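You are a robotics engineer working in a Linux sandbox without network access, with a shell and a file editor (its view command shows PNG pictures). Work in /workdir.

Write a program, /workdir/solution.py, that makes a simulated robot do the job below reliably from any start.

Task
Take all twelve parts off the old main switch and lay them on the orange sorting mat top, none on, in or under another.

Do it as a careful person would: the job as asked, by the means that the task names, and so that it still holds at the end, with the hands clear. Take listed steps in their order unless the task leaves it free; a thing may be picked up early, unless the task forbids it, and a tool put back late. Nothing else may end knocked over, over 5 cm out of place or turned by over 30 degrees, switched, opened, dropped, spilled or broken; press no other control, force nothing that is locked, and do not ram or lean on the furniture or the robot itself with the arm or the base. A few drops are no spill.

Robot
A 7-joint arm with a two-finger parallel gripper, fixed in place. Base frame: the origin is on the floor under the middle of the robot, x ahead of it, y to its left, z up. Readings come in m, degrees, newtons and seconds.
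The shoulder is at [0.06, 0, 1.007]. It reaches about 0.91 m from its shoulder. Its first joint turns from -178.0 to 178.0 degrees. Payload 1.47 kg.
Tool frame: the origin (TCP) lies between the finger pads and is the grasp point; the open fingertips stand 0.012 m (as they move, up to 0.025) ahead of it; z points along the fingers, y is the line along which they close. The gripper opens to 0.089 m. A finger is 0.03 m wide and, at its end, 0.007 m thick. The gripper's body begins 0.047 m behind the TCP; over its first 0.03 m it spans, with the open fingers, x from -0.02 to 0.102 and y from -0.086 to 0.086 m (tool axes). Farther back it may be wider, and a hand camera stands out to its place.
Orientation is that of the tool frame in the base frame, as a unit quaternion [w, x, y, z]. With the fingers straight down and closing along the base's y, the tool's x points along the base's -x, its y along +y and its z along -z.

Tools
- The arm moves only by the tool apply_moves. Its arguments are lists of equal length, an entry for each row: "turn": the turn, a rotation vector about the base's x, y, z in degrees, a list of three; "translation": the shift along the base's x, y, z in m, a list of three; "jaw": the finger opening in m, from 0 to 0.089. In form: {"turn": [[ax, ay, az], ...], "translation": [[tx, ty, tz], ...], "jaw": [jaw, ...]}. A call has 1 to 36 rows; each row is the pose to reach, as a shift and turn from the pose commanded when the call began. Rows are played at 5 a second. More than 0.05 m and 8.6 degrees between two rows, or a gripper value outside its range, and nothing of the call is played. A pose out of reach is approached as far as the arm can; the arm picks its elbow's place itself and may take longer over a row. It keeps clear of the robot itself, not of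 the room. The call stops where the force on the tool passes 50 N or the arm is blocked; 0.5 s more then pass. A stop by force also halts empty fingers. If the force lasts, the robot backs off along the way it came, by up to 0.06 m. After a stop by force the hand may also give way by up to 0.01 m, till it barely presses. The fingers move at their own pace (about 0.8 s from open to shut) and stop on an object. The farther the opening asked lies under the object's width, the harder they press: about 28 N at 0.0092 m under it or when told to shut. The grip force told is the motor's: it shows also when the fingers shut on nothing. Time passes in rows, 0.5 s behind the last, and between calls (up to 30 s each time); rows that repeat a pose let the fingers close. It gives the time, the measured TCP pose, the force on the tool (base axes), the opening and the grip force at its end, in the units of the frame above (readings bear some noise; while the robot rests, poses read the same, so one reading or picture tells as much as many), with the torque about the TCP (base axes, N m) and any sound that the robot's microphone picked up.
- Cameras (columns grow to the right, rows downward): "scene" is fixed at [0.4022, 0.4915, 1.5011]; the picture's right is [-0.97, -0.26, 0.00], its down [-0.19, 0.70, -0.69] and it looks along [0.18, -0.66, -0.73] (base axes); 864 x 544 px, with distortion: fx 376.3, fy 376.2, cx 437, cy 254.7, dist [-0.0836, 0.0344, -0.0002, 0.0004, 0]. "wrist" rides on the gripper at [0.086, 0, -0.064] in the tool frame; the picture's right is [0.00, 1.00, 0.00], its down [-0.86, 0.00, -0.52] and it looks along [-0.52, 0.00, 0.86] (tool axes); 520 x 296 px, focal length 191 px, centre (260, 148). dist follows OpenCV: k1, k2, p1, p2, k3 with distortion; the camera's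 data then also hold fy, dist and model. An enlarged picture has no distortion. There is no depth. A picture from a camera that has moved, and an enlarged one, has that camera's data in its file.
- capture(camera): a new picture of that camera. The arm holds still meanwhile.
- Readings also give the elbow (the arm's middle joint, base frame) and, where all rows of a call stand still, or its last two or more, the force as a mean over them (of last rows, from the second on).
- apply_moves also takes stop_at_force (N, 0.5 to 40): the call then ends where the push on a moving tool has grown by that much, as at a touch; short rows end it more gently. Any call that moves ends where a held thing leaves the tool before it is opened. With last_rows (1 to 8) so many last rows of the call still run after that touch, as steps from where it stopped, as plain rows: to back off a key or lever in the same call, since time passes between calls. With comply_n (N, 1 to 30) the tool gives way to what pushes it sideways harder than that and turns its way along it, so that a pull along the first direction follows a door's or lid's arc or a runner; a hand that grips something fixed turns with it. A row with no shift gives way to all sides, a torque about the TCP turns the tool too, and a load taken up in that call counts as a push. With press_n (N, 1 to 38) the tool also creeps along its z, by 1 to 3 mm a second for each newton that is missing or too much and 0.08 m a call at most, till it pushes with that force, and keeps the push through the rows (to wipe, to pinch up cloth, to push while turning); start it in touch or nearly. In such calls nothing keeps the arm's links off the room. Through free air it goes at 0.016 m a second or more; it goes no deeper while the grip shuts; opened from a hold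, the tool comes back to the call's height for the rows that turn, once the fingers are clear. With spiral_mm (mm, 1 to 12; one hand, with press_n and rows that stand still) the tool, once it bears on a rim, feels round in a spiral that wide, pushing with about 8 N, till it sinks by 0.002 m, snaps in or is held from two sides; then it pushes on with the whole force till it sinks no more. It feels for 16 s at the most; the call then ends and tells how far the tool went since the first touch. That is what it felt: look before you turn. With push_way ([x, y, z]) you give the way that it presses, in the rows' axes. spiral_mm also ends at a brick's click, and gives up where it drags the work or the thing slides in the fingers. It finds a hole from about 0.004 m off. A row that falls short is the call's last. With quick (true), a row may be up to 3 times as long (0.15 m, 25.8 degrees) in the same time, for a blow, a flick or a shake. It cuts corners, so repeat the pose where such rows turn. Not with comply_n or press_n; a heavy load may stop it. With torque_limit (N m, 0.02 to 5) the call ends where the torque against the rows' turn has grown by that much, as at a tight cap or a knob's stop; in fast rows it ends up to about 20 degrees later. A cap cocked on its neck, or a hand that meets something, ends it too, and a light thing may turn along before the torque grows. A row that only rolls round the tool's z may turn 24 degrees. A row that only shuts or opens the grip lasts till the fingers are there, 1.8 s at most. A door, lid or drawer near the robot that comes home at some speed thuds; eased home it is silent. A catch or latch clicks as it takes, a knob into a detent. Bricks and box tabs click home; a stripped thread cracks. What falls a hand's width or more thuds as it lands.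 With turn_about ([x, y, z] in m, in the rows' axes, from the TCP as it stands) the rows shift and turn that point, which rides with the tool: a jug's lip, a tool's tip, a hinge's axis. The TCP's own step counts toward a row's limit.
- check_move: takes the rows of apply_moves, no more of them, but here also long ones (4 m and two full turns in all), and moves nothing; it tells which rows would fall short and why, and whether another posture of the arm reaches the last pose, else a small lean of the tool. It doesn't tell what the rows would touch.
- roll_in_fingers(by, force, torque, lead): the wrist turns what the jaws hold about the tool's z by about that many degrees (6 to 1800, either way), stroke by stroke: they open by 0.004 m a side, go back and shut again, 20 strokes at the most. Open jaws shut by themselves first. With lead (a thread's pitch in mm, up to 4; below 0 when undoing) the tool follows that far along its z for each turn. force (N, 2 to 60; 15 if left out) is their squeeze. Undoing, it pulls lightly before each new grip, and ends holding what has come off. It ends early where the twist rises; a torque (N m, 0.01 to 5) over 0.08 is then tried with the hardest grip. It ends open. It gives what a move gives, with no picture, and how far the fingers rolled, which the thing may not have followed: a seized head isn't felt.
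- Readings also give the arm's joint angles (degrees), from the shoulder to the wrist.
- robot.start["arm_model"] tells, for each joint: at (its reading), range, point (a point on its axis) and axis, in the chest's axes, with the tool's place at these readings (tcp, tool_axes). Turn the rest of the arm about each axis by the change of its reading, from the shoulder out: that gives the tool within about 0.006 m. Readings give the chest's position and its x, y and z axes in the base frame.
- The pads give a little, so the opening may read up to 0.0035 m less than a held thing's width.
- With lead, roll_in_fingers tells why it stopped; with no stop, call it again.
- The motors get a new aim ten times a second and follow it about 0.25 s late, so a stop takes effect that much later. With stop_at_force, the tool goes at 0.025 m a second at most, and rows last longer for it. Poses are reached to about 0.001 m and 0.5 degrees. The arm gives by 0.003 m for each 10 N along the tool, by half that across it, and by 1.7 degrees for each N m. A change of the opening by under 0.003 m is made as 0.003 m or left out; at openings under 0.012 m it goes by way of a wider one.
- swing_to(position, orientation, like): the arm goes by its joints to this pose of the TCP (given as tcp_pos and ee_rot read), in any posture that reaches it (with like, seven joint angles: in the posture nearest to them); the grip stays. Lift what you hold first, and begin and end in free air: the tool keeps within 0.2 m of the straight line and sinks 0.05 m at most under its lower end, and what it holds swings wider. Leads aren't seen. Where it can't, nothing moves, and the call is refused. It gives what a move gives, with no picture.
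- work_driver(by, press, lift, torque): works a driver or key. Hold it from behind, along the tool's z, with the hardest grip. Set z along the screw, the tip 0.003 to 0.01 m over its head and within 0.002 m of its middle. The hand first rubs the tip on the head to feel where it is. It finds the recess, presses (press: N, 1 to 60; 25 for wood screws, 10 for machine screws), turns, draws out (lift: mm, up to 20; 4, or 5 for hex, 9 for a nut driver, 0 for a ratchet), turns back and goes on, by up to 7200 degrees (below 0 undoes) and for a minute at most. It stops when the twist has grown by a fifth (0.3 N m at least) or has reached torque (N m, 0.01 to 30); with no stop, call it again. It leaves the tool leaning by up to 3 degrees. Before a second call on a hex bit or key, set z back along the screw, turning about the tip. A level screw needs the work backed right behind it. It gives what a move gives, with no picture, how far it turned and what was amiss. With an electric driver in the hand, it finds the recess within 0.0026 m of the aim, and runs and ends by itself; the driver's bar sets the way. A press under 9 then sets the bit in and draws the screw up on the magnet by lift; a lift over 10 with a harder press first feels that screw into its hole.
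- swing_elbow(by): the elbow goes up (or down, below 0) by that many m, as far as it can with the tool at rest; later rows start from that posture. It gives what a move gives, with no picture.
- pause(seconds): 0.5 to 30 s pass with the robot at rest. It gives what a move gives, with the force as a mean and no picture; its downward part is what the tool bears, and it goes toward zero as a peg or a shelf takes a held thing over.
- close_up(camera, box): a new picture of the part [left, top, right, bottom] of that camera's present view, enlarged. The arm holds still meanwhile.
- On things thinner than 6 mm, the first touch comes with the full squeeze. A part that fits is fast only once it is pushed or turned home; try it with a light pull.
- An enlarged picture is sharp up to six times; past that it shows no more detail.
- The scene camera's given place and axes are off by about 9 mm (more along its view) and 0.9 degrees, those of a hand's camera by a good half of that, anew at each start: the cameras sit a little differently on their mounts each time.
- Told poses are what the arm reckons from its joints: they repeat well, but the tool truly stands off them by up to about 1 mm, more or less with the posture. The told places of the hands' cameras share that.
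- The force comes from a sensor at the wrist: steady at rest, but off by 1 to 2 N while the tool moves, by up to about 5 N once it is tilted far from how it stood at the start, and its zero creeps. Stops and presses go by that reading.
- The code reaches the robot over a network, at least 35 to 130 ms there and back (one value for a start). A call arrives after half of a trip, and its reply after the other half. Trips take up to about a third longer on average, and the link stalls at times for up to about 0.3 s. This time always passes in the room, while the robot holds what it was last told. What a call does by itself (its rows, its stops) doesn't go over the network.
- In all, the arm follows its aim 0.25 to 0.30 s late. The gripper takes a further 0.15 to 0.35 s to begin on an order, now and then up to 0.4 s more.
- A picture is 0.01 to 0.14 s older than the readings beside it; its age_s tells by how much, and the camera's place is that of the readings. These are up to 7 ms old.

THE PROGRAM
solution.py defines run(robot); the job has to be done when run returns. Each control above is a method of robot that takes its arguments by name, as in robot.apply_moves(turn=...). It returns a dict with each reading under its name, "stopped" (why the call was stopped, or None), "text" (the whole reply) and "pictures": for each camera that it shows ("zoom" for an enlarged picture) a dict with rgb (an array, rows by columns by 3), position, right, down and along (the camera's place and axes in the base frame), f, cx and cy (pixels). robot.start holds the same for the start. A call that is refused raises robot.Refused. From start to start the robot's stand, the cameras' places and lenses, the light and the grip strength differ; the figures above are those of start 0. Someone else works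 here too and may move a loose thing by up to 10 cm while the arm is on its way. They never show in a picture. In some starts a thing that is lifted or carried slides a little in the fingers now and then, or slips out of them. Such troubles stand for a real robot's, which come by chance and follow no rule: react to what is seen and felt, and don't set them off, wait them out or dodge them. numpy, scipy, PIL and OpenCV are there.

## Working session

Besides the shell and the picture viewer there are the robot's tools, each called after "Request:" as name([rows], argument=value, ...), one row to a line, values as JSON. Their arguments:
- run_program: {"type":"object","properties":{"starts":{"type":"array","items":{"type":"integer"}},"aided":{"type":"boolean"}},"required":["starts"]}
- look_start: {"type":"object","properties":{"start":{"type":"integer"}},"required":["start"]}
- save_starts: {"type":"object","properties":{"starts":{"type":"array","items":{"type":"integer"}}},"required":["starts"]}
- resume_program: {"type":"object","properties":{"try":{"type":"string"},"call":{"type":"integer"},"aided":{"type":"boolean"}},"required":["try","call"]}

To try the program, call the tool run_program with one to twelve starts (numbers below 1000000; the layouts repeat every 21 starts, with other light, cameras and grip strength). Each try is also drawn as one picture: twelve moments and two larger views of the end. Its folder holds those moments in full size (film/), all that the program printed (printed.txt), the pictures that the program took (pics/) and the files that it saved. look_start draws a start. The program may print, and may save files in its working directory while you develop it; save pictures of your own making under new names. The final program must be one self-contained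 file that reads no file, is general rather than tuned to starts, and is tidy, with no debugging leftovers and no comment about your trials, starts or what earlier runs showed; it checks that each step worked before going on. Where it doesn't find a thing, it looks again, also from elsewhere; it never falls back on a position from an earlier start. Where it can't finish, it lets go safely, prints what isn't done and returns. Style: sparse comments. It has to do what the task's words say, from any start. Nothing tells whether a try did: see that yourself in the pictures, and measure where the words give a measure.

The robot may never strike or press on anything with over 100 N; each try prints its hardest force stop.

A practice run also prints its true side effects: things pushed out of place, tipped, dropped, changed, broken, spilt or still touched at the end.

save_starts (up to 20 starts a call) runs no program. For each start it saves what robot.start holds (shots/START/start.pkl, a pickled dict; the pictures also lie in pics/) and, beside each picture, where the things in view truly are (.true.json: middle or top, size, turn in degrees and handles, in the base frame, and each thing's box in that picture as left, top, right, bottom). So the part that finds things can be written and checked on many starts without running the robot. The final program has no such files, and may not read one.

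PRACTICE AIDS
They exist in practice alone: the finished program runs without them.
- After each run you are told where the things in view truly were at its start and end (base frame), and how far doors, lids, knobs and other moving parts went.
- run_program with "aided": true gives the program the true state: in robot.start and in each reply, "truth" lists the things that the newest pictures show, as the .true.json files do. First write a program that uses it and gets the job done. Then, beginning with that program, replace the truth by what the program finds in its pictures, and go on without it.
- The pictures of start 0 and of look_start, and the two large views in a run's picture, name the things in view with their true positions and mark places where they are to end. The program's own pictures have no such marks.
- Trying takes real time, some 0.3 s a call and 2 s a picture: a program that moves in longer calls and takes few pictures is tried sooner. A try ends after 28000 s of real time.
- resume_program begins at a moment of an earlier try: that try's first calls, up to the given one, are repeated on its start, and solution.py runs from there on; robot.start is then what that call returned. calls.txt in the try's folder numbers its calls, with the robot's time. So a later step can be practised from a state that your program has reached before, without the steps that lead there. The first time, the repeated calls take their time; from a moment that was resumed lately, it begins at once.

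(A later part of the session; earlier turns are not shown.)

```bash
cd /workdir && sed -n 1,520p solution.py
```

```text
"""Strips the old main switch and lays its twelve parts out on the sorting mat."""
import itertools

import cv2
import numpy as np
from scipy import ndimage
from scipy.optimize import least_squares
from scipy.spatial import cKDTree
from scipy.spatial.transform import Rotation

UP = np.array([0.0, 0.0, 1.0])
SHOULDER = np.array([0.06, 0.0, 1.007])

# The hand, in the tool frame.
CAMERA = np.array([0.086, 0.0, -0.064])
CAMERA_AXES = np.array([[0.0, 1.0, 0.0], [-0.856, 0.0, -0.517], [-0.517, 0.0, 0.856]]).T
FINGER_END = 0.0255
OPEN = 0.089
EMPTY = 0.0015
RELEASE = 0.014

# The switch, in a frame on the bench under its middle: x along the bridges, y along the strap.
RIVET_Z = 0.0457
RIVETS = np.array([[x, y, RIVET_Z] for x in (-0.027, 0.027) for y in (-0.03, 0.0, 0.03)])
THREAD = 0.006
PITCH = 0.001

MAT_SIZE = np.array([0.27, 0.32])
MAT_Z = 0.004
RIM_Z = 0.009
DRIVER_Z = 0.215


class Trouble(Exception):
    """A step did not work."""


class Slip(Trouble):
    """A part left the fingers."""


# ---------------------------------------------------------------- geometry

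def unit(v):
    return np.asarray(v, float) / np.linalg.norm(v)


def norm(v):
    return float(np.linalg.norm(v))


def rot(v):
    return Rotation.from_rotvec(np.asarray(v, float), degrees=True).as_matrix()


def rotvec(R):
    return Rotation.from_matrix(R).as_rotvec(degrees=True)


def wrap(angle, period=360.0):
    return (angle + period / 2) % period - period / 2


def heading(v):
    return float(np.degrees(np.arctan2(v[1], v[0])))


def level(yaw):
    return rot([0, 0, yaw])[:, 0]


def lattice(*ticks):
    return np.stack(np.meshgrid(*ticks, indexing="ij"), -1).reshape(-1, len(ticks))


def hand(yaw, lean=0.0):
    """Fingers down with the camera towards yaw; lean tips the fingers that way too."""
    return rot([0, 0, yaw]) @ rot([0, -lean, 0]) @ np.diag([1.0, -1.0, -1.0])


def tipped(yaw, lean):
    """The turn that swings a downward axis towards yaw."""
    return rot(lean * level(yaw - 90))


class Frame:
    """A level frame."""

    def __init__(self, origin, yaw=0.0):
        self.origin, self.yaw, self.R = np.array(origin, float), float(yaw), rot([0, 0, yaw])

    def world(self, p):
        return self.origin + np.asarray(p, float) @ self.R.T

    def local(self, p):
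        return (np.asarray(p, float) - self.origin) @ self.R


# ---------------------------------------------------------------- pictures

class View:
    """A wrist picture; mount is the camera's shift and turn on its bracket."""

    def __init__(self, picture, mount):
        U, _, V = np.linalg.svd(np.stack([picture[k] for k in ("right", "down", "along")], 1))
        self.picture = picture
        self.position = picture["position"] + U @ V @ mount[:3]
        self.axes = U @ V @ rot(mount[3:])
        self.f = picture["f"]
        self.centre = np.array([picture["cx"], picture["cy"]]) - 0.5
        self.rgb = np.asarray(picture["rgb"])

    def project(self, p):
        d = (np.asarray(p, float) - self.position) @ self.axes
        return self.centre + self.f * d[..., :2] / np.maximum(d[..., 2:], 1e-3)

    def covers(self, uv):
        """Which pixels lie in the picture and clear of the open fingers."""
        rows, columns = self.rgb.shape[:2]
        u, v = uv[..., 0], uv[..., 1]
        return (u >= 0) & (u <= columns - 1) & (v >= 0) & (v <= min(rows - 1, self.centre[1] + 0.18 * self.f))

    def ray(self, uv):
        return unit(self.axes @ np.append((np.asarray(uv, float) - self.centre) / self.f, 1.0))

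    def at_height(self, uv, z):
        d = self.ray(uv)
        return self.position + d * (z - self.position[2]) / d[2]


class Plan:
    """A view redrawn on the plane of a level frame: columns along its x, rows along its y."""

    def __init__(self, view, frame, half, step):
        self.view, self.frame, self.step = view, frame, step
        self.mid = np.round(np.asarray(half) / step).astype(int)
        x, y = np.meshgrid(*[np.arange(-m, m + 1) * step for m in self.mid])
        self.points = frame.world(np.stack([x, y, 0 * x], -1))
        uv = view.project(self.points).astype(np.float32)
        self.seen = ((uv >= 0) & (uv <= np.array(view.rgb.shape[1::-1]) - 1)).all(-1)
        self.rgb = cv2.remap(view.rgb.astype(np.float32), uv, None, cv2.INTER_LINEAR,
                             borderMode=cv2.BORDER_REPLICATE)

    def world(self, cell):
        xy = (np.asarray(cell, float) - self.mid) * self.step
        return self.frame.world(np.concatenate([xy, 0 * xy[..., :1]], -1))

    def cell(self, p):
        return self.frame.local(p)[..., :2] / self.step + self.mid


def blur(image, sigma):
    return cv2.GaussianBlur(np.asarray(image, np.float32), (0, 0), sigma)


def tints(rgb, sigma=0.8):
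    """Redness, yellowness and lightness, as logarithms."""
    r, g, b = np.moveaxis(np.log(blur(rgb, sigma) + 8), -1, 0)
    return r - g, g - b, g


def warmth(rgb):
    """Red over blue, which keeps its contrast in an overexposed picture."""
    return sum(tints(rgb, 1.0)[:2])


def disc(radius):
    size = 2 * int(round(radius)) + 1
    return cv2.getStructuringElement(cv2.MORPH_ELLIPSE, (size, size))


def morph(mask, operation, radius):
    return cv2.morphologyEx(mask.astype(np.uint8), operation, disc(radius)) > 0


def distance_to(mask):
    return cv2.distanceTransform((~mask).astype(np.uint8), cv2.DIST_L2, 5).clip(0, 1e4)


def outlines(mask, least):
    found = cv2.findContours(mask.astype(np.uint8), cv2.RETR_EXTERNAL, cv2.CHAIN_APPROX_NONE)[0]
    return sorted((c for c in found if cv2.contourArea(c) >= least), key=cv2.contourArea, reverse=True)


def middle(outline):
    m = cv2.moments(cv2.convexHull(outline))
    return np.array([m["m10"], m["m01"]]) / m["m00"]


def sample(image, uv):
    uv = np.asarray(uv, float)
    return ndimage.map_coordinates(image, [uv[..., 1], uv[..., 0]], order=1, mode="nearest")


def peaks(score, spacing, least, most):
    rows, columns = np.nonzero((score == ndimage.maximum_filter(score, spacing)) & (score > least))
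    order = np.argsort(-score[rows, columns])[:most]
    return np.stack([columns[order], rows[order]], 1)


def crossing(sightings):
    """The point nearest to the rays of (view, pixel) pairs."""
    A, b = np.zeros((3, 3)), np.zeros(3)
    for view, uv in sightings:
        d = view.ray(uv)
        across = np.eye(3) - np.outer(d, d)
        A, b = A + across, b + across @ view.position
    return np.linalg.lstsq(A, b, rcond=None)[0]


def spot_switch(view):
    """Pixel and yaw of whatever looks like three coloured bars under a grey strap."""
    step, pad = 0.002, 50
    plan = Plan(view, Frame(view.position - 0.45 * UP), (0.5, 0.6), step)
    colour = np.pad(plan.seen * warmth(plan.rgb), pad)
    rows, columns = plan.seen.shape
    probes = lattice([-0.031, -0.021, 0, 0.021, 0.031], np.arange(-3, 4) * 0.015, [0])
    best, yaws = np.zeros((2, rows, columns), np.float32)
    for scale, yaw in itertools.product(np.geomspace(0.75, 1.35, 11), np.arange(-90, 90, 10)):
        shifts = np.round(probes @ rot([0, 0, yaw]).T * scale / step).astype(int) + pad
        grid = np.array([colour[v:v + rows, u:u + columns] for u, v, _ in shifts]).reshape(5, 7, rows, columns)
        ends = (grid[[0, 3]] + grid[[1, 4]]) / 2
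        bars, gaps, strap = ends[:, 1::2], np.maximum(ends[:, :-1:2], ends[:, 2::2]), grid[2]
        score = np.sqrt((bars - gaps).min((0, 1)).clip(0) * (bars.mean((0, 1)) - strap.max(0)).clip(0))
        yaws[score > best] = yaw
        best = np.maximum(best, score)
    return [(view.project(plan.world((u, v))), yaws[v, u]) for u, v in peaks(best, 41, 0.1, 2)]


def find_rivets(view, guess):
    """Pixels of the bridges' silver rivets, by their number in RIVETS."""
    step, radius = 0.0003, 0.0026
    plan = Plan(view, Frame(guess.world([0, 0, RIVET_Z]), guess.yaw), (0.07, 0.07), step)
    colour = warmth(plan.rgb)
    slopes, spokes = np.gradient(colour), np.mgrid[-15:16, -15:16] * step
    rim = np.exp(-0.5 * ((np.hypot(*spokes) - radius) / 0.0005) ** 2)
    roundness = sum(cv2.filter2D(slope / (np.hypot(*slopes) + 0.02), -1, spoke * rim / (radius * rim.sum()))
                    for slope, spoke in zip(slopes, spokes))
    cells = peaks(plan.seen * roundness, 25, 0.25, 14)
    cells = cells[sample(distance_to(~plan.seen), cells) * step > radius]
    spots, model = (cells - plan.mid) @ [step, step * 1j], RIVETS[:, :2] @ [1, 1j]
    matches, least = {}, 0.0055
    for (a, b), (i, j) in itertools.product(((0, 5), (2, 3), (1, 4)), itertools.permutations(range(len(spots)), 2)):
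        gain = (spots[j] - spots[i]) / (model[b] - model[a])
        if 0.8 < abs(gain) < 1.25 and abs(np.angle(gain, deg=True)) < 25:
            centre = spots[i] - gain * model[a]
            gaps = abs((centre + gain * model)[:, None] - spots)
            cost = np.minimum(gaps.min(1), 0.0018).sum() + 0.08 * abs(centre)
            if cost < least:
                matches, least = {k: cells[gap.argmin()] for k, gap in enumerate(gaps) if gap.min() < 0.0018}, cost
    return {k: view.project(plan.world(round_spot(-colour, cell, radius / step))) for k, cell in matches.items()}


def round_spot(image, centre, radius):
    """The exact centre of a bright disc, from its rim."""
    angles = np.linspace(0, 2 * np.pi, 32, endpoint=False)
    spokes = np.stack([np.cos(angles), np.sin(angles)], 1)
    radii = np.linspace(0.45, 1.6, 47) * radius
    basis = np.c_[spokes, np.ones(len(spokes))]
    for _ in range(3):
        drop = -np.gradient(sample(image, centre + spokes[:, None] * radii[:, None]), axis=1)
        weight = np.maximum(drop, 0) ** 3 + 1e-15
        rim = weight @ radii / weight.sum(1)
        fit = least_squares(lambda q: basis @ q - rim, [0, 0, radius], loss="soft_l1", f_scale=0.03 * radius)
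        centre = centre + fit.x[:2]
    return centre


def fit_switch(sightings, guess):
    """The switch's frame and the camera's mount from rivets seen in several pictures."""
    def errors(q):
        rivets = Frame(q[6:9], q[9]).world(RIVETS)
        misses = [q[:3] / 0.008, q[3:6] / 0.6]
        for picture, found in sightings:
            view = View(picture, q[:6])
            misses += [(view.project(rivets[k]) - uv) / 0.6 for k, uv in found.items()]
        return np.concatenate(misses)

    scale = [0.001] * 3 + [0.2] * 3 + [0.001] * 3 + [1]
    fit = least_squares(errors, np.r_[np.zeros(6), guess.origin, guess.yaw], x_scale=scale, loss="soft_l1",
                        f_scale=2)
    return Frame(fit.x[6:9], fit.x[9]), fit.x[:6], 0.6 * float(np.sqrt(np.mean(fit.fun[6:] ** 2)))


def find_mat(view, z):
    """The mat's frame, and whether all of it was seen; None where there is no mat."""
    step = 0.002
    plan = Plan(view, Frame([*view.position[:2], z]), (0.6, 0.75), step)
    colour = plan.seen * warmth(plan.rgb)
    found = []
    for threshold in np.arange(0.3, 1.6, 0.05):
        for outline in outlines(morph(colour > threshold, cv2.MORPH_OPEN, 4), 0.25 * MAT_SIZE.prod() / step ** 2):
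            centre, size, yaw = cv2.minAreaRect(outline)
            fill = cv2.contourArea(outline) / np.prod(size)
            excess = np.sort(size) * step - MAT_SIZE - 0.01
            if fill > 0.7 and excess.max() < 0.03:
                frame = Frame(plan.world(centre), wrap(yaw + 90 * (size[0] > size[1]), 180))
                found.append((abs(excess).sum() + 0.1 * (1 - fill), frame, abs(excess).max() < 0.012))
    return min(found, key=lambda f: f[0])[1:] if found else None


def find_handles(views, frame):
    """Where two views agree that a screwdriver's yellow cap stands up to the frame's height."""
    scores = []
    for view in views:
        plan = Plan(view, frame, (0.3, 0.4), 0.002)
        red, yellow, _ = tints(plan.rgb)
        scores.append(plan.seen * (blur(yellow - 2.5 * red, 4) - blur(yellow - 2.5 * red, 12)))
    return plan.world(peaks(np.sort(scores, 0)[-2], 15, 0.26, 1))


# ---------------------------------------------------------------- the arm

def spare_reach(p, R):
    """How far the arm is from being stretched out at this pose of the tool."""
    wrist = np.asarray(p, float) - 0.2467 * R[:, 2] - SHOULDER
    along = wrist @ R[:, 2]
    across = np.sqrt(np.maximum((wrist ** 2).sum(-1) - along ** 2, 0))
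    return 0.6489 - np.hypot(along, across - 0.076)


def within_reach(p, R, pivot, most=40):
    """The pose, tipped outwards about the pivot as far as it takes to reach it."""
    for lean in np.arange(0, most, 0.5):
        turn = tipped(heading(pivot - SHOULDER), lean)
        pose = pivot + turn @ (p - pivot), turn @ R
        if spare_reach(*pose) > 0.004:
            break
    return pose


def aimed(target, R, distance):
    """The pose from which the wrist camera sees the target clear of the fingers."""
    sight = rot([0, -20, 0])[:, 2]
    return within_reach(target - R @ (CAMERA + distance * sight), R, np.asarray(target, float))


class Arm:
    """Moves in the base frame; p and R are the commanded pose, which each call starts from."""

    def __init__(self, robot):
        self.robot, self.jaw, self.mount = robot, OPEN, np.zeros(6)
        self.restart(robot.start)

    def measured(self):
        w, x, y, z = self.reply["ee_rot"]
        return np.array(self.reply["tcp_pos"], float), Rotation.from_quat([x, y, z, w]).as_matrix()

    def restart(self, reply):
        self.reply, self.readings = reply, 1
        self.p, self.R = self.measured()
        return reply

    @property
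    def width(self):
        return self.reply["gripper_width"]

    @property
    def holding(self):
        return self.jaw == 0 and self.width > EMPTY

    def rows(self, poses, step, turn=8.0):
        p, R, roll = self.p, self.R, self.reply["joint angles"][6]
        rows = []
        for goal, facing in poses:
            axis = np.cross(R[:, 2], facing[:, 2])
            swing = axis / max(norm(axis), 1e-9) * np.degrees(np.arctan2(norm(axis), R[:, 2] @ facing[:, 2]))
            roll += heading(goal - SHOULDER) - heading(p - SHOULDER)
            twist = rotvec((rot(swing) @ R).T @ facing)[2]
            if abs(twist) > 20:
                twist = wrap(roll + twist) - roll
            count = int(np.ceil(max(norm(goal - p) / step, np.hypot(norm(swing), twist) / turn, 1e-6)))
            rows += [(p + f * (goal - p), rot(f * swing) @ R @ rot([0, 0, f * twist]))
                     for f in np.arange(1, count + 1) / count]
            p, R, roll = np.asarray(goal, float), facing, roll + twist
        return rows

    def move(self, *poses, jaw=None, step=0.04, **limits):
        """Goes through the poses; tells whether it got to the last one unhindered."""
        self.jaw = self.jaw if jaw is None else jaw
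        rows = self.rows(poses or [(self.p, self.R)], step)
        rows += rows[-1:]
        for first in range(0, len(rows), 36):
            part = rows[first:first + 36]
            self.reply = self.robot.apply_moves(turn=[rotvec(R @ self.R.T).tolist() for _, R in part],
                                                translation=[(p - self.p).tolist() for p, _ in part],
                                                jaw=[float(self.jaw)] * len(part), **limits)
            (p, R), (self.p, self.R) = self.measured(), part[-1]
            shift, turn = p - self.p, rotvec(R @ self.R.T)
            if self.reply["stopped"] or norm(shift) > 0.005 or norm(turn) > 3:
                self.restart(self.reply)
                return False
            if norm(self.reply["contact_force"]) < 2:
                self.readings = min(self.readings + 1, 8)
                self.p, self.R = self.p + shift / self.readings, rot(turn / self.readings) @ self.R
        return True

    def shift(self, by, **options):
        return self.move((self.p + by, self.R), **options)

    def swing(self, p, R):
        """Goes to a pose in free air with the elbow up."""
        x, y, z, w = Rotation.from_matrix(R).as_quat().tolist()
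        try:
            self.restart(self.robot.swing_to(position=list(map(float, p)), orientation=[w, x, y, z],
                                             like=[heading(p - SHOULDER), 20, 0, 80, 0, 70, 0]))
        except self.robot.Refused:
            self.move((p, R))

    def look(self, target=None, size=0.0):
        """A wrist picture, enlarged to the given size around the target."""
        if target is None:
            return View(self.robot.capture(camera="wrist")["pictures"]["wrist"], self.mount)
        lens = self.robot.start["pictures"]["wrist"]
        frame = np.array(np.shape(lens["rgb"])[1::-1], float)
        p, R = self.measured()
        d = (R.T @ (target - p) - CAMERA) @ CAMERA_AXES
        half = frame / 2 * np.clip(size * lens["f"] / d[2] / frame[1], 1 / 6, 1)
        centre = np.clip([lens["cx"], lens["cy"]] + lens["f"] * d[:2] / d[2], half, frame - half)
        box = np.round(np.r_[centre - half, centre + half]).astype(int).tolist()
        return View(self.robot.close_up(camera="wrist", box=box)["pictures"]["zoom"], self.mount)


# ---------------------------------------------------------------- the parts and their surroundings

class Shape:
    """A stack of blocks or discs, each (x, y, z size, height of its middle), as patches of its surface."""

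    def __init__(self, name, metal, spacing, pieces, turned=False, top_heavy=False):
        self.name, self.metal, self.turned, self.top_heavy = name, metal, turned, top_heavy
        self.pieces = np.array(pieces)
        self.points, self.facets = self.surface(spacing)
        self.rims, self.spans, *self.normals = self.edges(2 * spacing)
        self.skin = self.surface(0.0008)[0]
        self.core = np.concatenate([lattice(*[np.linspace(0.0025 - s / 2, s / 2 - 0.0025, int(s / 0.002))
                                              for s in size]) + z * UP for *size, z in pieces])
        self.area = float(np.linalg.norm(self.facets, axis=1).sum())
        self.radius = float(np.linalg.norm(self.points, axis=1).max())

    def surface(self, spacing):
        points, facets = [], []
        for (*size, z), axis, sign in itertools.product(self.pieces, range(3), (-1, 1)):
            counts = np.ceil(np.array(size) / spacing).astype(int)
            ticks = [np.linspace(-s / 2, s / 2, n + 1) for s, n in zip(size, counts)]
            shares = [np.r_[0.5, np.ones(n - 1), 0.5] * s / n for s, n in zip(size, counts)]
            ticks[axis], shares[axis] = [sign * size[axis] / 2], [1.0]
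            p, area, normal = lattice(*ticks), lattice(*shares).prod(1)[:, None], sign * np.eye(3)[axis]
            probe = (p + z * UP + 1e-4 * normal)[:, None] - self.pieces[:, 3:] * UP
            exposed = ~(abs(probe) < self.pieces[:, :3] / 2 + 1e-6).all(-1).any(-1)
            if self.turned:
                outward = p * [1, 1, 0] / np.maximum(np.hypot(p[:, :1], p[:, 1:2]), 1e-9)
                p = outward * abs(p[:, :2]).max(1, keepdims=True) + p * UP
                area, normal = area * np.pi / 4, outward if axis < 2 else normal
            points.append(p[exposed] + z * UP)
            facets.append((area * normal)[exposed])
        return np.concatenate(points), np.concatenate(facets)

    def edges(self, spacing):
        """Short stretches of the edges as rows of (middle, span, the two normals that meet there)."""
        stretches = []
        for x, y, height, z in self.pieces:
            ring = [level(yaw) if self.turned else np.sign(level(yaw))
                    for yaw in range(45, 405, 30 if self.turned else 90)]
            ring, rise = np.array(ring) * [x / 2, y / 2, 0] + (z - height / 2) * UP, height * UP
            walls = np.cross(ring - np.roll(ring, 1, 0), UP)
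            for k, corner in enumerate(ring):
                last = ring[k - 1]
                for a, b, other in ((last, corner, -UP), (last + rise, corner + rise, UP),
                                    (last, last + rise, walls[k - 1])):
                    count = int(np.ceil(norm(b - a) / spacing))
                    stretches += [(a + (b - a) * (i + 0.5) / count, (b - a) / count, walls[k], other)
                                  for i in range(count)]
        return np.array(stretches).transpose(1, 0, 2)


SCREW = Shape("screw", "steel", 0.0016, [(0.011, 0.011, 0.004, 0.008), (0.005, 0.005, 0.016, -0.002)],
              turned=True, top_heavy=True)
STRAP = Shape("strap", "steel", 0.004, [(0.016, 0.124, 0.008, 0)])
BRIDGE = Shape("bridge", "copper", 0.0035, [(0.024, 0.009, 0.010, 0.0125), (0.066, 0.012, 0.003, 0.006),
                                            (0.017, 0.009, 0.022, -0.0065)], top_heavy=True)
TERMINAL = Shape("terminal", "brass", 0.0028, [(0.016, 0.014, 0.022, 0)])

# Where the parts sit in the switch, from the top layer down.
SEATS = [(SCREW, (0, y, 0.058)) for y in (-0.053, 0.053)] + [(STRAP, (0, 0, 0.060))]
SEATS += [(BRIDGE, (0, y, 0.0375)) for y in (-0.03, 0, 0.03)]
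SEATS += [(TERMINAL, (x, y, 0.031)) for y in (-0.03, 0, 0.03) for x in (-0.027, 0.027)]

# The emptied switch as (x, y, half length, half width, height): plate, body, clamps, posts, pockets.
FIXTURE = [(0, 0, 0.060, 0.085, 0.008), (0, 0, 0.042, 0.063, 0.030)]
FIXTURE += [(x, y, 0.008, 0.008, 0.033) for x in (-0.03, 0.03) for y in (-0.067, 0.067)]
FIXTURE += [(0, y, 0.0095, 0.0085, 0.056) for y in (-0.053, 0.053)]
FIXTURE += [(x, y, 0.0085, 0.0075, 0.020) for x in (-0.027, 0.027) for y in (-0.03, 0, 0.03)]
FIXTURE += [(0, y, 0.0095, 0.005, 0.020) for y in (-0.03, 0, 0.03)]

SEATED, LOOSE, LOST, LAID = "still in the switch", "lying astray", "not found", "on the mat"
PATIENCE = 3


class Part:
    def __init__(self, shape, p, R):
        self.shape, self.p, self.R = shape, p, R
        self.seat, self.state, self.left_seat = (p, R), SEATED, False
        self.failures, self.drag_at, self.misses = 0, PATIENCE + 1, []

    def skin(self, pose=None):
        p, R = pose or (self.p, self.R)
        return p + self.shape.skin @ R.T

    def top(self):
        return float(self.skin()[:, 2].max())

    def lies_on(self, other):
        core = other.p + other.shape.core @ other.R.T
        return self.top() > other.top() and cKDTree(self.skin()[::3, :2]).query(core[:, :2])[0].min() < 0.0005

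    def credit(self, p):
        """How far a find is still believed after the grips that came up empty there."""
        return 0.6 ** sum(norm(p - miss) < self.shape.radius for miss in self.misses)

    def gap(self, other):
```

```bash
cd /workdir && sed -n 520,900p solution.py
```

```text
    def gap(self, other):
        """The distance between two parts as seen from above."""
        return float(cKDTree(self.skin()[::3, :2]).query(other.skin()[::3, :2])[0].min())


class Relief:
    """A value, mostly a height, for each square millimetre of the bench."""
    STEP = 0.001

    def __init__(self, corner, values):
        self.corner, self.values = np.asarray(corner[:2], np.float32), np.array(values, np.float32)

    def index(self, points):
        cells = ((points[..., :2] - self.corner) / self.STEP + 0.5).astype(np.int32)
        return cells[..., 1].clip(0, len(self.values) - 1), cells[..., 0].clip(0, len(self.values[0]) - 1)

    def at(self, points):
        return self.values[self.index(points)]

    def surface(self):
        rows, columns = np.indices(self.values.shape) * self.STEP
        return np.stack([self.corner[0] + columns, self.corner[1] + rows, self.values], -1)

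    def lift(self, points):
        """How far the points have to rise to lie on top."""
        return (self.at(points) - points[..., 2]).max(-1)

    def bearing(self, parts):
        relief = Relief(self.corner, self.values)
        for part in parts:
            np.maximum.at(relief.values, self.index(part.skin()), part.skin()[:, 2])
        return relief

    def widened(self, margin):
        spread = cv2.dilate if margin > 0 else cv2.erode
        return Relief(self.corner, spread(self.values, disc(abs(margin) / self.STEP)))

    def shade(self, eye):
        """The height under which things are hidden from the eye."""
        shade, (u, v) = self.values.copy(), (eye[:2] - self.corner) / self.STEP
        for t in np.linspace(0.06, 0.87, 60) ** 2:
            between = cv2.warpAffine(self.values, np.array([[1 - t, 0, t * u], [0, 1 - t, t * v]]),
                                     shade.shape[::-1], flags=cv2.WARP_INVERSE_MAP | cv2.INTER_NEAREST)
            np.maximum(shade, (between - float(t * eye[2])) / float(1 - t), out=shade)
        return Relief(self.corner, shade)


# ---------------------------------------------------------------- finding parts again

# How well a pose has to fit the pictures to be believed, or to be worth feeling for.
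SURE, DOUBTFUL = 0.17, 0.05


def edge_field(rgb, sigma):
    """Sharp edges as complex numbers of size up to 1, at twice the angle of the edge."""
    down, right = np.gradient(np.log(blur(rgb, 0.7) + 20), axis=(0, 1))
    field = ((down - 1j * right) ** 2).mean(-1)
    field /= np.sqrt(abs(field) + 0.015 ** 2) * np.sqrt(abs(field) + 0.07 ** 2)
    return blur(field.real, sigma) + 1j * blur(field.imag, sigma)


class Comparison:
    """A view beside the one taken from the same place before the work began."""

    def __init__(self, view, before, ground, grey):
        self.view, self.scale = view, view.f / ((ground - view.position) @ view.axes[:, 2])
        self.now = np.dstack(tints(view.rgb)) - grey
        old, _ = self.redrawn(before, ground[2] + 0.015)
        window = cv2.createHanningWindow(view.rgb.shape[1::-1], cv2.CV_32F)
        shift = cv2.phaseCorrelate(tints(old)[2], tints(view.rgb)[2], window)[0]
        if norm(shift) < 0.005 * self.scale:
            view.centre = view.centre + shift
        old, shared = self.redrawn(before, ground[2] + 0.015)
        then = np.dstack(tints(old)) - grey
        self.orange = (then[..., 0] > 0.4) | ((then[..., :2].sum(-1) > 0.4) & (blur(old[..., 0], 1) > 243))
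        self.now -= np.median(self.now - then, (0, 1))
        above, below = self.now - cv2.dilate(then, disc(1)), cv2.erode(then, disc(1)) - self.now
        self.change = shared * np.linalg.norm(np.maximum(above * [2, 2, 1], below * [2, 2, 0.6]).clip(0), axis=-1)
        self.edges = edge_field(view.rgb, 0.6)
        stale = 1.5 * (edge_field(old, 1.2) * self.edges.conj()).real / (abs(self.edges) ** 2 + 1e-6)
        self.new_edges = self.edges * (1 - stale.clip(0, 1))

    def redrawn(self, before, z):
        """The earlier picture as this view would show it, and where it has any."""
        size = self.view.rgb.shape[1::-1]
        corners = np.float32(lattice([0, size[0]], [0, size[1]]))
        places = np.array([self.view.at_height(uv, z) for uv in corners])
        warp = cv2.getPerspectiveTransform(before.project(places).astype(np.float32), corners)
        return (cv2.warpPerspective(before.rgb, warp, size, borderMode=cv2.BORDER_REPLICATE),
                cv2.warpPerspective(np.ones(size[::-1]), warp, size) > 0.999)

    def evidence(self, metal, vacated, known):
        """For each pixel, from -1 to 1, whether it shows that metal where there was none; and its edges."""
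        red, yellow = self.now[..., 0], self.now[..., 1]
        colours = {"brass": (yellow - 1.2 * red - 0.23) / 0.12,
                   "copper": np.minimum(red - 0.27, 0.2 + red - yellow) / 0.15,
                   "steel": (0.07 - red - yellow) / 0.06}
        colour = colours.pop(metal)
        foreign = np.max([value for name, value in colours.items() if name != "copper"], 0).clip(0, 1)
        fresh = np.minimum((self.change - 0.09) / 0.06, (self.change - 0.09) / 0.25).clip(-1, 1)
        anything = 0.4 * fresh - 0.1 - 0.6 * foreign * (fresh > 0)
        # Copper cannot be told from a shadow on an orange ground, but no glare passes for it.
        camouflaged, in_glare = (self.orange, colour.clip(0)) if metal == "copper" else (False, 0)
        others = self.distance([part.skin() for part in known])
        alike = self.distance([part.skin() for part in known if part.shape.metal == metal])
        score = np.maximum(np.minimum(3 * fresh, np.where(camouflaged, -0.1, colour)),
                           np.minimum(anything + 0.1 * camouflaged, 40 * others - 0.2))
        bared, glare = self.distance(vacated) < 0.003, self.view.rgb.max(-1) > 248
        score = np.where(bared, np.where(glare, in_glare, colour), score)
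        score = np.where(alike < 0.0025, np.minimum(score, -0.1), score).clip(-1, 1)
        near = morph(score > 0.05, cv2.MORPH_DILATE, 2)
        return np.where(score < 0, 0.6 * score, score), np.where(bared, self.edges, self.new_edges) * near

    def distance(self, clouds):
        """For each pixel, how far on the bench it seems to lie from the clouds."""
        mask = np.zeros(self.change.shape, np.uint8)
        for cloud in clouds:
            uv = np.round(self.view.project(cloud)).astype(int)
            u, v = uv[self.view.covers(uv)].T
            mask[v, u] = 1
        return distance_to(morph(mask, cv2.MORPH_CLOSE, 2)) / self.scale


class Search:
    """Finds the pose in which a shape, resting on the relief, best explains the evidence."""

    def __init__(self, shape, relief, clues):
        self.shape, self.clues = shape, clues
        self.ground, self.props = relief.widened(-0.002), relief.widened(0.001)
        self.random = np.random.default_rng(0)

    @staticmethod
    def read(view, shade, image, points):
        uv = (view.project(points) + 0.5).astype(np.int32)
        seen = view.covers(uv) & (points[..., 2] > shade.at(points) - 0.002)
        return seen, seen * image[uv[..., 1] * seen, uv[..., 0] * seen]

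    def likely_places(self):
        points = self.ground.surface()[::2, ::2] + 0.005 * UP
        count, total = np.sum([self.read(view, shade, evidence, points) for view, shade, evidence, _ in self.clues], 0)
        heat = blur(np.maximum(total / (count + 1), 0), self.shape.radius / 0.006)
        return [points[v, u] for u, v in peaks(heat, 11, 0.01, 4)]

    def settle(self, p, R):
        """Lets the poses down on the relief; gives their places and how far their least supported side hangs."""
        arms = self.shape.points @ R.transpose(0, 2, 1)
        points = p[:, None] + arms
        gaps = points[..., 2] - self.props.at(points)
        rise = np.clip(0, self.ground.lift(points) - 0.0005, -gaps.min(1))[:, None]
        gaps, arms = np.maximum(gaps + rise, 0), arms - arms.mean(1, keepdims=True)
        wobbles = [np.where(arms @ level(yaw) > 0.002, gaps, 0.01).min(1) for yaw in range(0, 360, 45)]
        return p + rise * UP, np.max(wobbles, 0)

    def rate(self, p, R):
        """How much of the evidence each pose explains, and that as a share of what it could."""
        shape, turn = self.shape, R.transpose(0, 2, 1)
        points, rims, spans = p[:, None] + shape.points @ turn, p[:, None] + shape.rims @ turn, shape.spans @ turn
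        # Upright faces mirror their surroundings, so they tell less.
        trust = 0.5 + 0.5 * R[:, 2] @ shape.facets.T / np.linalg.norm(shape.facets, axis=1).clip(1e-12)
        sharp = (shape.normals[0] * shape.normals[1]).sum(1) < 1e-9
        gain, most = np.zeros(len(p)), np.full(len(p), 0.035 * len(self.clues) * shape.area)
        for view, shade, evidence, edges in self.clues:
            sight, depth = unit(view.position - p[0]) @ R, (p[0] - view.position) @ view.axes
            detail = 0.001 * view.f / depth[2]
            area = detail * trust * np.maximum(sight @ shape.facets.T, 0)
            seen, value = self.read(view, shade, evidence, points)
            gain, most = gain + (area * value).sum(1), most + (area * seen).sum(1)
            strokes = spans @ (view.axes @ [1, 1j, -(depth[0] + 1j * depth[1]) / depth[2]]) + 1e-9
            one, other = (sight @ normals.T > 0 for normals in shape.normals)
            band = 0.005 * detail * abs(strokes) * ((one ^ other) + 0.6 * (one & other & sharp))
            seen, value = self.read(view, shade, edges, rims)
            gain += (band * (value * strokes.conj() / strokes).real).sum(1)
            most += (band * seen).sum(1)
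        return gain, gain / most

    def fit(self, p, R):
        return self.rate(p[None], R[None])[1][0]

    def around(self, place, hints=()):
        """The best pose near the place, and how well it fits, from -1 to 1."""
        count, random = 2400, self.random
        flat = Rotation.create_group("O").as_matrix()[random.integers(24, size=count)]
        tilt = random.normal(0, 25, (count, 3)) * random.integers(2, size=(count, 1))
        R = rot(random.uniform(0, 360, (count, 1)) * UP) @ rot(tilt) @ flat
        p = place + random.normal(0, 0.25 * self.shape.radius, (count, 3))
        for k, hint in enumerate(hints):
            p[k], R[k] = hint
        return self.improve(p, R, np.geomspace(0.6, 0.06, 16), np.geomspace(60, 2, 16).astype(int))

    def polish(self, p, R):
        return self.improve(p[None], R[None], np.geomspace(0.4, 0.06, 6), [1] * 6)

    def improve(self, p, R, scales, survivors):
        """Keeps the best pose of the best families and scatters offspring round each, ever more closely."""
        families, random = len(p), self.random
        for scale, kept in zip(scales, survivors):
            p, wobble = self.settle(p, R)
            gain, fit = self.rate(p, R)
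            merit = gain - abs(gain.max()) * (5 * p[:, 2] + 30 * wobble)
            heads = merit.reshape(-1, families).argmax(0) * families + np.arange(families)
            heads = heads[np.argsort(-merit[heads])[:kept]]
            best, families = (p[heads[0]], R[heads[0]], fit[heads[0]]), kept
            parents = np.tile(heads, 200 // kept + 8)
            jitter = scale * random.normal(size=(2, len(parents), 3)) * random.integers(2, size=(2, len(parents), 3))
            jitter[:, :kept] = 0
            p, R = p[parents] + 0.006 * jitter[0], R[parents] @ rot(30 * jitter[1])
        return best


# ---------------------------------------------------------------- planning

def finger_end(opening):
    return np.interp(opening, [0.022, 0.04, 0.06, OPEN], [FINGER_END, 0.0243, 0.0213, 0.0125])


# One finger, from the middle of its pad's end, and the underside of the gripper's body, from the TCP.
FINGER_PROFILE = [(0, 0), (2.5, 0), (5, 0), (7, 3), (9.7, 5.5), (12, 8), (14, 8), (14.3, 22), (14.3, 38), (20, 46),
                  (26, 52), (34, 55), (44, 55), (0, 8), (0, 20), (0, 36)]
FINGER = np.array([(x, y, -back) for x in np.linspace(-15, 15, 9) for y, back in FINGER_PROFILE]) / 1000
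BODY = np.concatenate([lattice(np.linspace(-0.02, 0.102, 10), np.linspace(-0.086, 0.086, 13), [-0.047]),
                       lattice(np.linspace(-0.07, 0.145, 12), np.linspace(-0.07, 0.07, 8), [-0.11])])

# What a grip gains by leaving this much room around the fingers.
CLEARANCES = {0.0: 0, 0.001: 4, 0.002: 6, 0.004: 7}


def fingers(opening):
    one = FINGER + [0, opening / 2, finger_end(opening)]
    return np.concatenate([one, one * [1, -1, 1]])


def wrist_roll(p, R):
    return abs(wrap(heading(R[:, 0]) - heading(p - SHOULDER)))


def lays_flat(part, R):
    """Whether leaning the hand tips a standing, top-heavy part onto its side."""
    standing = part.shape.top_heavy and abs(part.R[2, 2]) > 0.85
    return standing and (part.shape.turned or abs(part.R[:, 0] @ R[:, 1]) > 0.85)


def closing_lines(part):
    axes = list(part.R.T)
    if part.shape.turned:
        across = heading(axes[2]) + 90
        axes = [axes[2]] + [level(across + k) for k in ((0, 45, 90, 135) if abs(axes[2][2]) > 0.8 else (0,))]
    lines = [unit(a * [1, 1, 0]) for a in axes if abs(a[2]) < 0.75]
    return lines + [a for a in axes if 0.15 < abs(a[2]) < 0.65]


def flanks(points, tips):
    """How far the points between the fingers reach to either side, for each place of the fingertips."""
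    between = (abs(points[:, 0] - tips[:, :1]) < 0.0155) & (points[:, 2] - tips[:, 2:] < 0.0005)
    return np.array([np.where(between, sign * points[:, 1], -1).max(1) for sign in (-1, 1)])


def firmness(points, facets, tips):
    """How well the pads hold a surface, given in tool axes, for each place of the fingertips."""
    on_pad = (abs(points[:, 0] - tips[:, :1]) < 0.013) & (points[:, 2] - tips[:, 2:] < -0.001)
    slope = facets[:, 2:] / np.linalg.norm(facets, axis=1, keepdims=True).clip(1e-12)
    sides, areas, centres = flanks(points, tips), [], []
    for sign, side in zip((-1, 1), sides):
        patch = on_pad * (sign * points[:, 1] > side[:, None] - 0.0015) * np.maximum(sign * facets[:, 1], 0)
        areas.append(patch.sum(1))
        centres.append(patch @ np.c_[points, slope] / np.maximum(areas[-1], 1e-12)[:, None])
    area, (x, _, z, undercut) = np.min(areas, 0), np.mean(centres, 0).T
    skew = np.linalg.norm((centres[1] - centres[0])[:, ::2], axis=1) / np.maximum(sides.sum(0), 0.001)
    score = (np.interp(tips[:, 2] - z, [0.001, 0.003, 0.007], [-5, 4.5, 10.5]) + 600 * np.sqrt(area).clip(0, 0.008)
             - 400 * abs(x - tips[:, 0]) - 200 * abs(x) - 8 * skew + 10 * np.minimum(undercut, 0))
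    return np.where((area > 2e-6) & (undercut > -0.5), score, -np.inf)


def grips_along(part, R, twist, reliefs):
    """Rated grips with the tool turned as R, which twists the part square: (score, TCP, width, opening)."""
    points, squared = part.shape.points @ part.R.T @ R, (rot(twist * UP) @ part.R).T @ R
    low, high = points.min(0), points.max(0)
    reach = max(-low[0], high[0]) + 0.009
    tips = lattice(np.linspace(-reach, reach, 31), [0.0], np.arange(high[2], low[2] + 0.002, -0.0007)[-45:])
    sides = flanks(points, tips)
    width, tips[:, 1] = sides.sum(0), (sides[1] - sides[0]) / 2
    score = firmness(part.shape.points @ squared, part.shape.facets @ squared, tips) - 50 * width
    usable = (width > 0.004) & (width < 0.075) & (score > -10)
    tips, width, score = tips[usable], width[usable], score[usable]
    one = FINGER + width[:, None, None] * [0, 0.5, 0]
    for margin, relief in reliefs.items():
        play = margin + 0.0015
        swept = np.concatenate([one, one + [0, play, 0]], 1)
        swept = part.p + (np.concatenate([swept, swept * [1, -1, 1]], 1) + tips[:, None]) @ R.T
        free = np.flatnonzero(relief.lift(swept) < -0.0007)
        if len(free):
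            k = free[score[free].argmax()]
            tcp = part.p + R @ (tips[k] - finger_end(width[k]) * UP)
            yield score[k] + CLEARANCES[margin], tcp, width[k], width[k] + 2 * play


def within_means(p, R, roomy):
    return spare_reach(p + 0.02 * UP, R) > 0.002 and wrist_roll(p, R) < 150 and roomy.lift(p + BODY @ R.T) < -0.008


def plan_grip(part, relief, yaw, random):
    """The best grip as (TCP, orientation, width, opening), or None; failures make it less choosy."""
    reliefs = {margin: relief.widened(margin) for margin in CLEARANCES}
    roomy, grips = relief.widened(0.012), []
    lines = np.array(closing_lines(part))
    square = itertools.product(lines, (0, -6, 6, -15, 15, -30, 30, -45, 45))
    askew = itertools.product([level(yaw + k) for k in range(0, 180, 30)], (0, -10, 10))
    for line, lean in [*square, *(askew if part.state == LOOSE else ())]:
        down = unit(line * line[2] - UP)
        facing = np.stack([np.cross(line, down), line, down], 1) @ rot([0, lean, 0])
        tilt = np.degrees(np.arccos(min(-facing[2, 2], 1)))
        twist = min((wrap(heading(line) - heading(own), 180) for own in lines), key=abs)
        for (score, p, width, opening), R in itertools.product(grips_along(part, facing, twist, reliefs),
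                                                               (facing, facing * [-1, -1, 1])):
            score += 7 * lays_flat(part, R) - 0.15 * tilt - 0.6 * np.sqrt(abs(twist)) - (wrist_roll(p, R) / 90) ** 3
            if score > 5 - part.failures and within_means(p, R, roomy):
                grips.append((score + random.normal(0, min(part.failures, 2)), p, R, width, opening))
    return max(grips, key=lambda grip: grip[0])[1:] if grips else None


def plan_drag(part, relief, yaw, random):
    """Where to set the shut fingertips on a hemmed-in part, and the stroke that draws it into the open."""
    skin, tight, roomy, drags = part.skin(), relief.widened(0.001), relief.widened(0.012), []
    ground, crowding = relief.widened(-0.002), Relief(relief.corner, blur(relief.values, 12))
    for turn, lean, offset in itertools.product(range(-90, 90, 45), (0, 10, -10),
                                                lattice(np.arange(-4, 5), np.arange(-2, 3), [0]) * 0.003):
        R = hand(yaw + turn, lean)
        under = (abs(((skin - part.p) @ R - offset)[:, :2]) < [0.013, 0.004]).all(1)
        if under.any():
            p = part.p + R @ (offset + (((skin[under] - part.p) @ R[:, 2]).min() - FINGER_END) * UP)
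            for stroke in 0.012 * np.array([level(yaw + k) for k in range(0, 360, 45)]):
                way = np.linspace(0, 1, 3)[:, None, None] * stroke
                if tight.lift(p + way + fingers(0) @ R.T).max() < -0.001 and within_means(p, R, roomy) \
                        and ground.lift(skin[::9] + way).max() < 0.002:
                    drags.append((random.normal(0, 0.0005) - crowding.at(part.p + stroke) - 0.3 * norm(offset)
                                  - 0.0002 * abs(lean), p, R, stroke))
    if not drags:
        raise Trouble(f"the {part.shape.name} is out of the fingers' reach")
    return max(drags, key=lambda drag: drag[0])[1:]


def plan_rest(part, p, R, opening, mat, room, source):
    """The tool's pose that sets the part down with room around it, far side of the mat first."""
    load = (part.p + part.shape.points @ part.R.T - p) @ R
    spots = mat.world(lattice(*[np.arange(-size / 2, size / 2, 0.006) for size in MAT_SIZE], [0.0]))
    leans = [35 - np.degrees(np.arcsin(R[2, 0]))] if lays_flat(part, R) else [0, 8, 16]
    rests = []
    for (k, lean), yaw in itertools.product(enumerate(leans), range(-135, 91, 45)):
        turn = wrap(mat.yaw + yaw - heading(R[:, 0]))
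        facing = rot(turn * UP) @ R @ rot([0, lean, 0])
        cloud = np.concatenate([load, fingers(opening)]) @ facing.T
        foot = (R.T @ (part.p - p)) @ facing.T * [1, 1, 0] + cloud[:, 2].min() * UP
        low = cloud[cloud[:, 2] < foot[2] + 0.028] - foot
        outline = np.unique(np.round(low[:, :2] / 0.004), axis=0) * 0.004
        clearance = room.at(spots[:, None, :2] + outline).min(1)
        score = (60 * np.minimum(clearance, 0.022) + np.linalg.norm(spots - source, axis=1)
                 - 0.15 * k - 0.08 * (yaw % 90 != 0) - 0.0005 * abs(turn))
        score[(spare_reach(spots - foot + 0.04 * UP, facing) < 0.004) | (clearance < 0.003)] = -np.inf
        rests.append((score.max(), spots[score.argmax()] - foot, facing))
    score, *pose = max(rests, key=lambda rest: rest[0])
    if score == -np.inf:
        raise Trouble(f"no room on the mat for the {part.shape.name}")
    return tuple(pose), load


def low_path(rows, load, opening, relief, clearance):
    """The rows, raised or lowered so that the load passes closely over whatever is in the way."""
    relief, cloud = relief.widened(0.012), np.concatenate([load, fingers(opening), BODY])
    places = np.array([p for p, _ in rows])
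    needed = np.array([p[2] + relief.lift(p + cloud @ R.T) + clearance for p, R in rows])
    apart = abs(np.arange(len(rows))[:, None] - np.arange(len(rows)))
    places[:, 2] = (needed - 0.012 * np.maximum(apart - 1, 0)).max(1)
    return [within_reach(p, R, p + R @ load.mean(0)) for p, (_, R) in zip(places, rows)]


# ---------------------------------------------------------------- the job

# Camera stations as (hand's yaw, lean, distance, sideways offset).
SWITCH_STATIONS = [(0, 20, 0.38, (-0.02, 0, 0)), (60, 10, 0.32, (-0.05, 0.09, 0)), (-90, 12, 0.25, (-0.13, 0, 0)),
                   (0, -5, 0.22, (0, 0, 0)), (0, 18, 0.2, (0, -0.12, 0))]
MAT_STATIONS = [(0, 14, 0.36, (-0.02, -0.14, 0)), (0, 16, 0.42, (0, 0, 0))]
LOOKOUTS = [(np.array([x, y, 1.15]), hand(0, 20))
```

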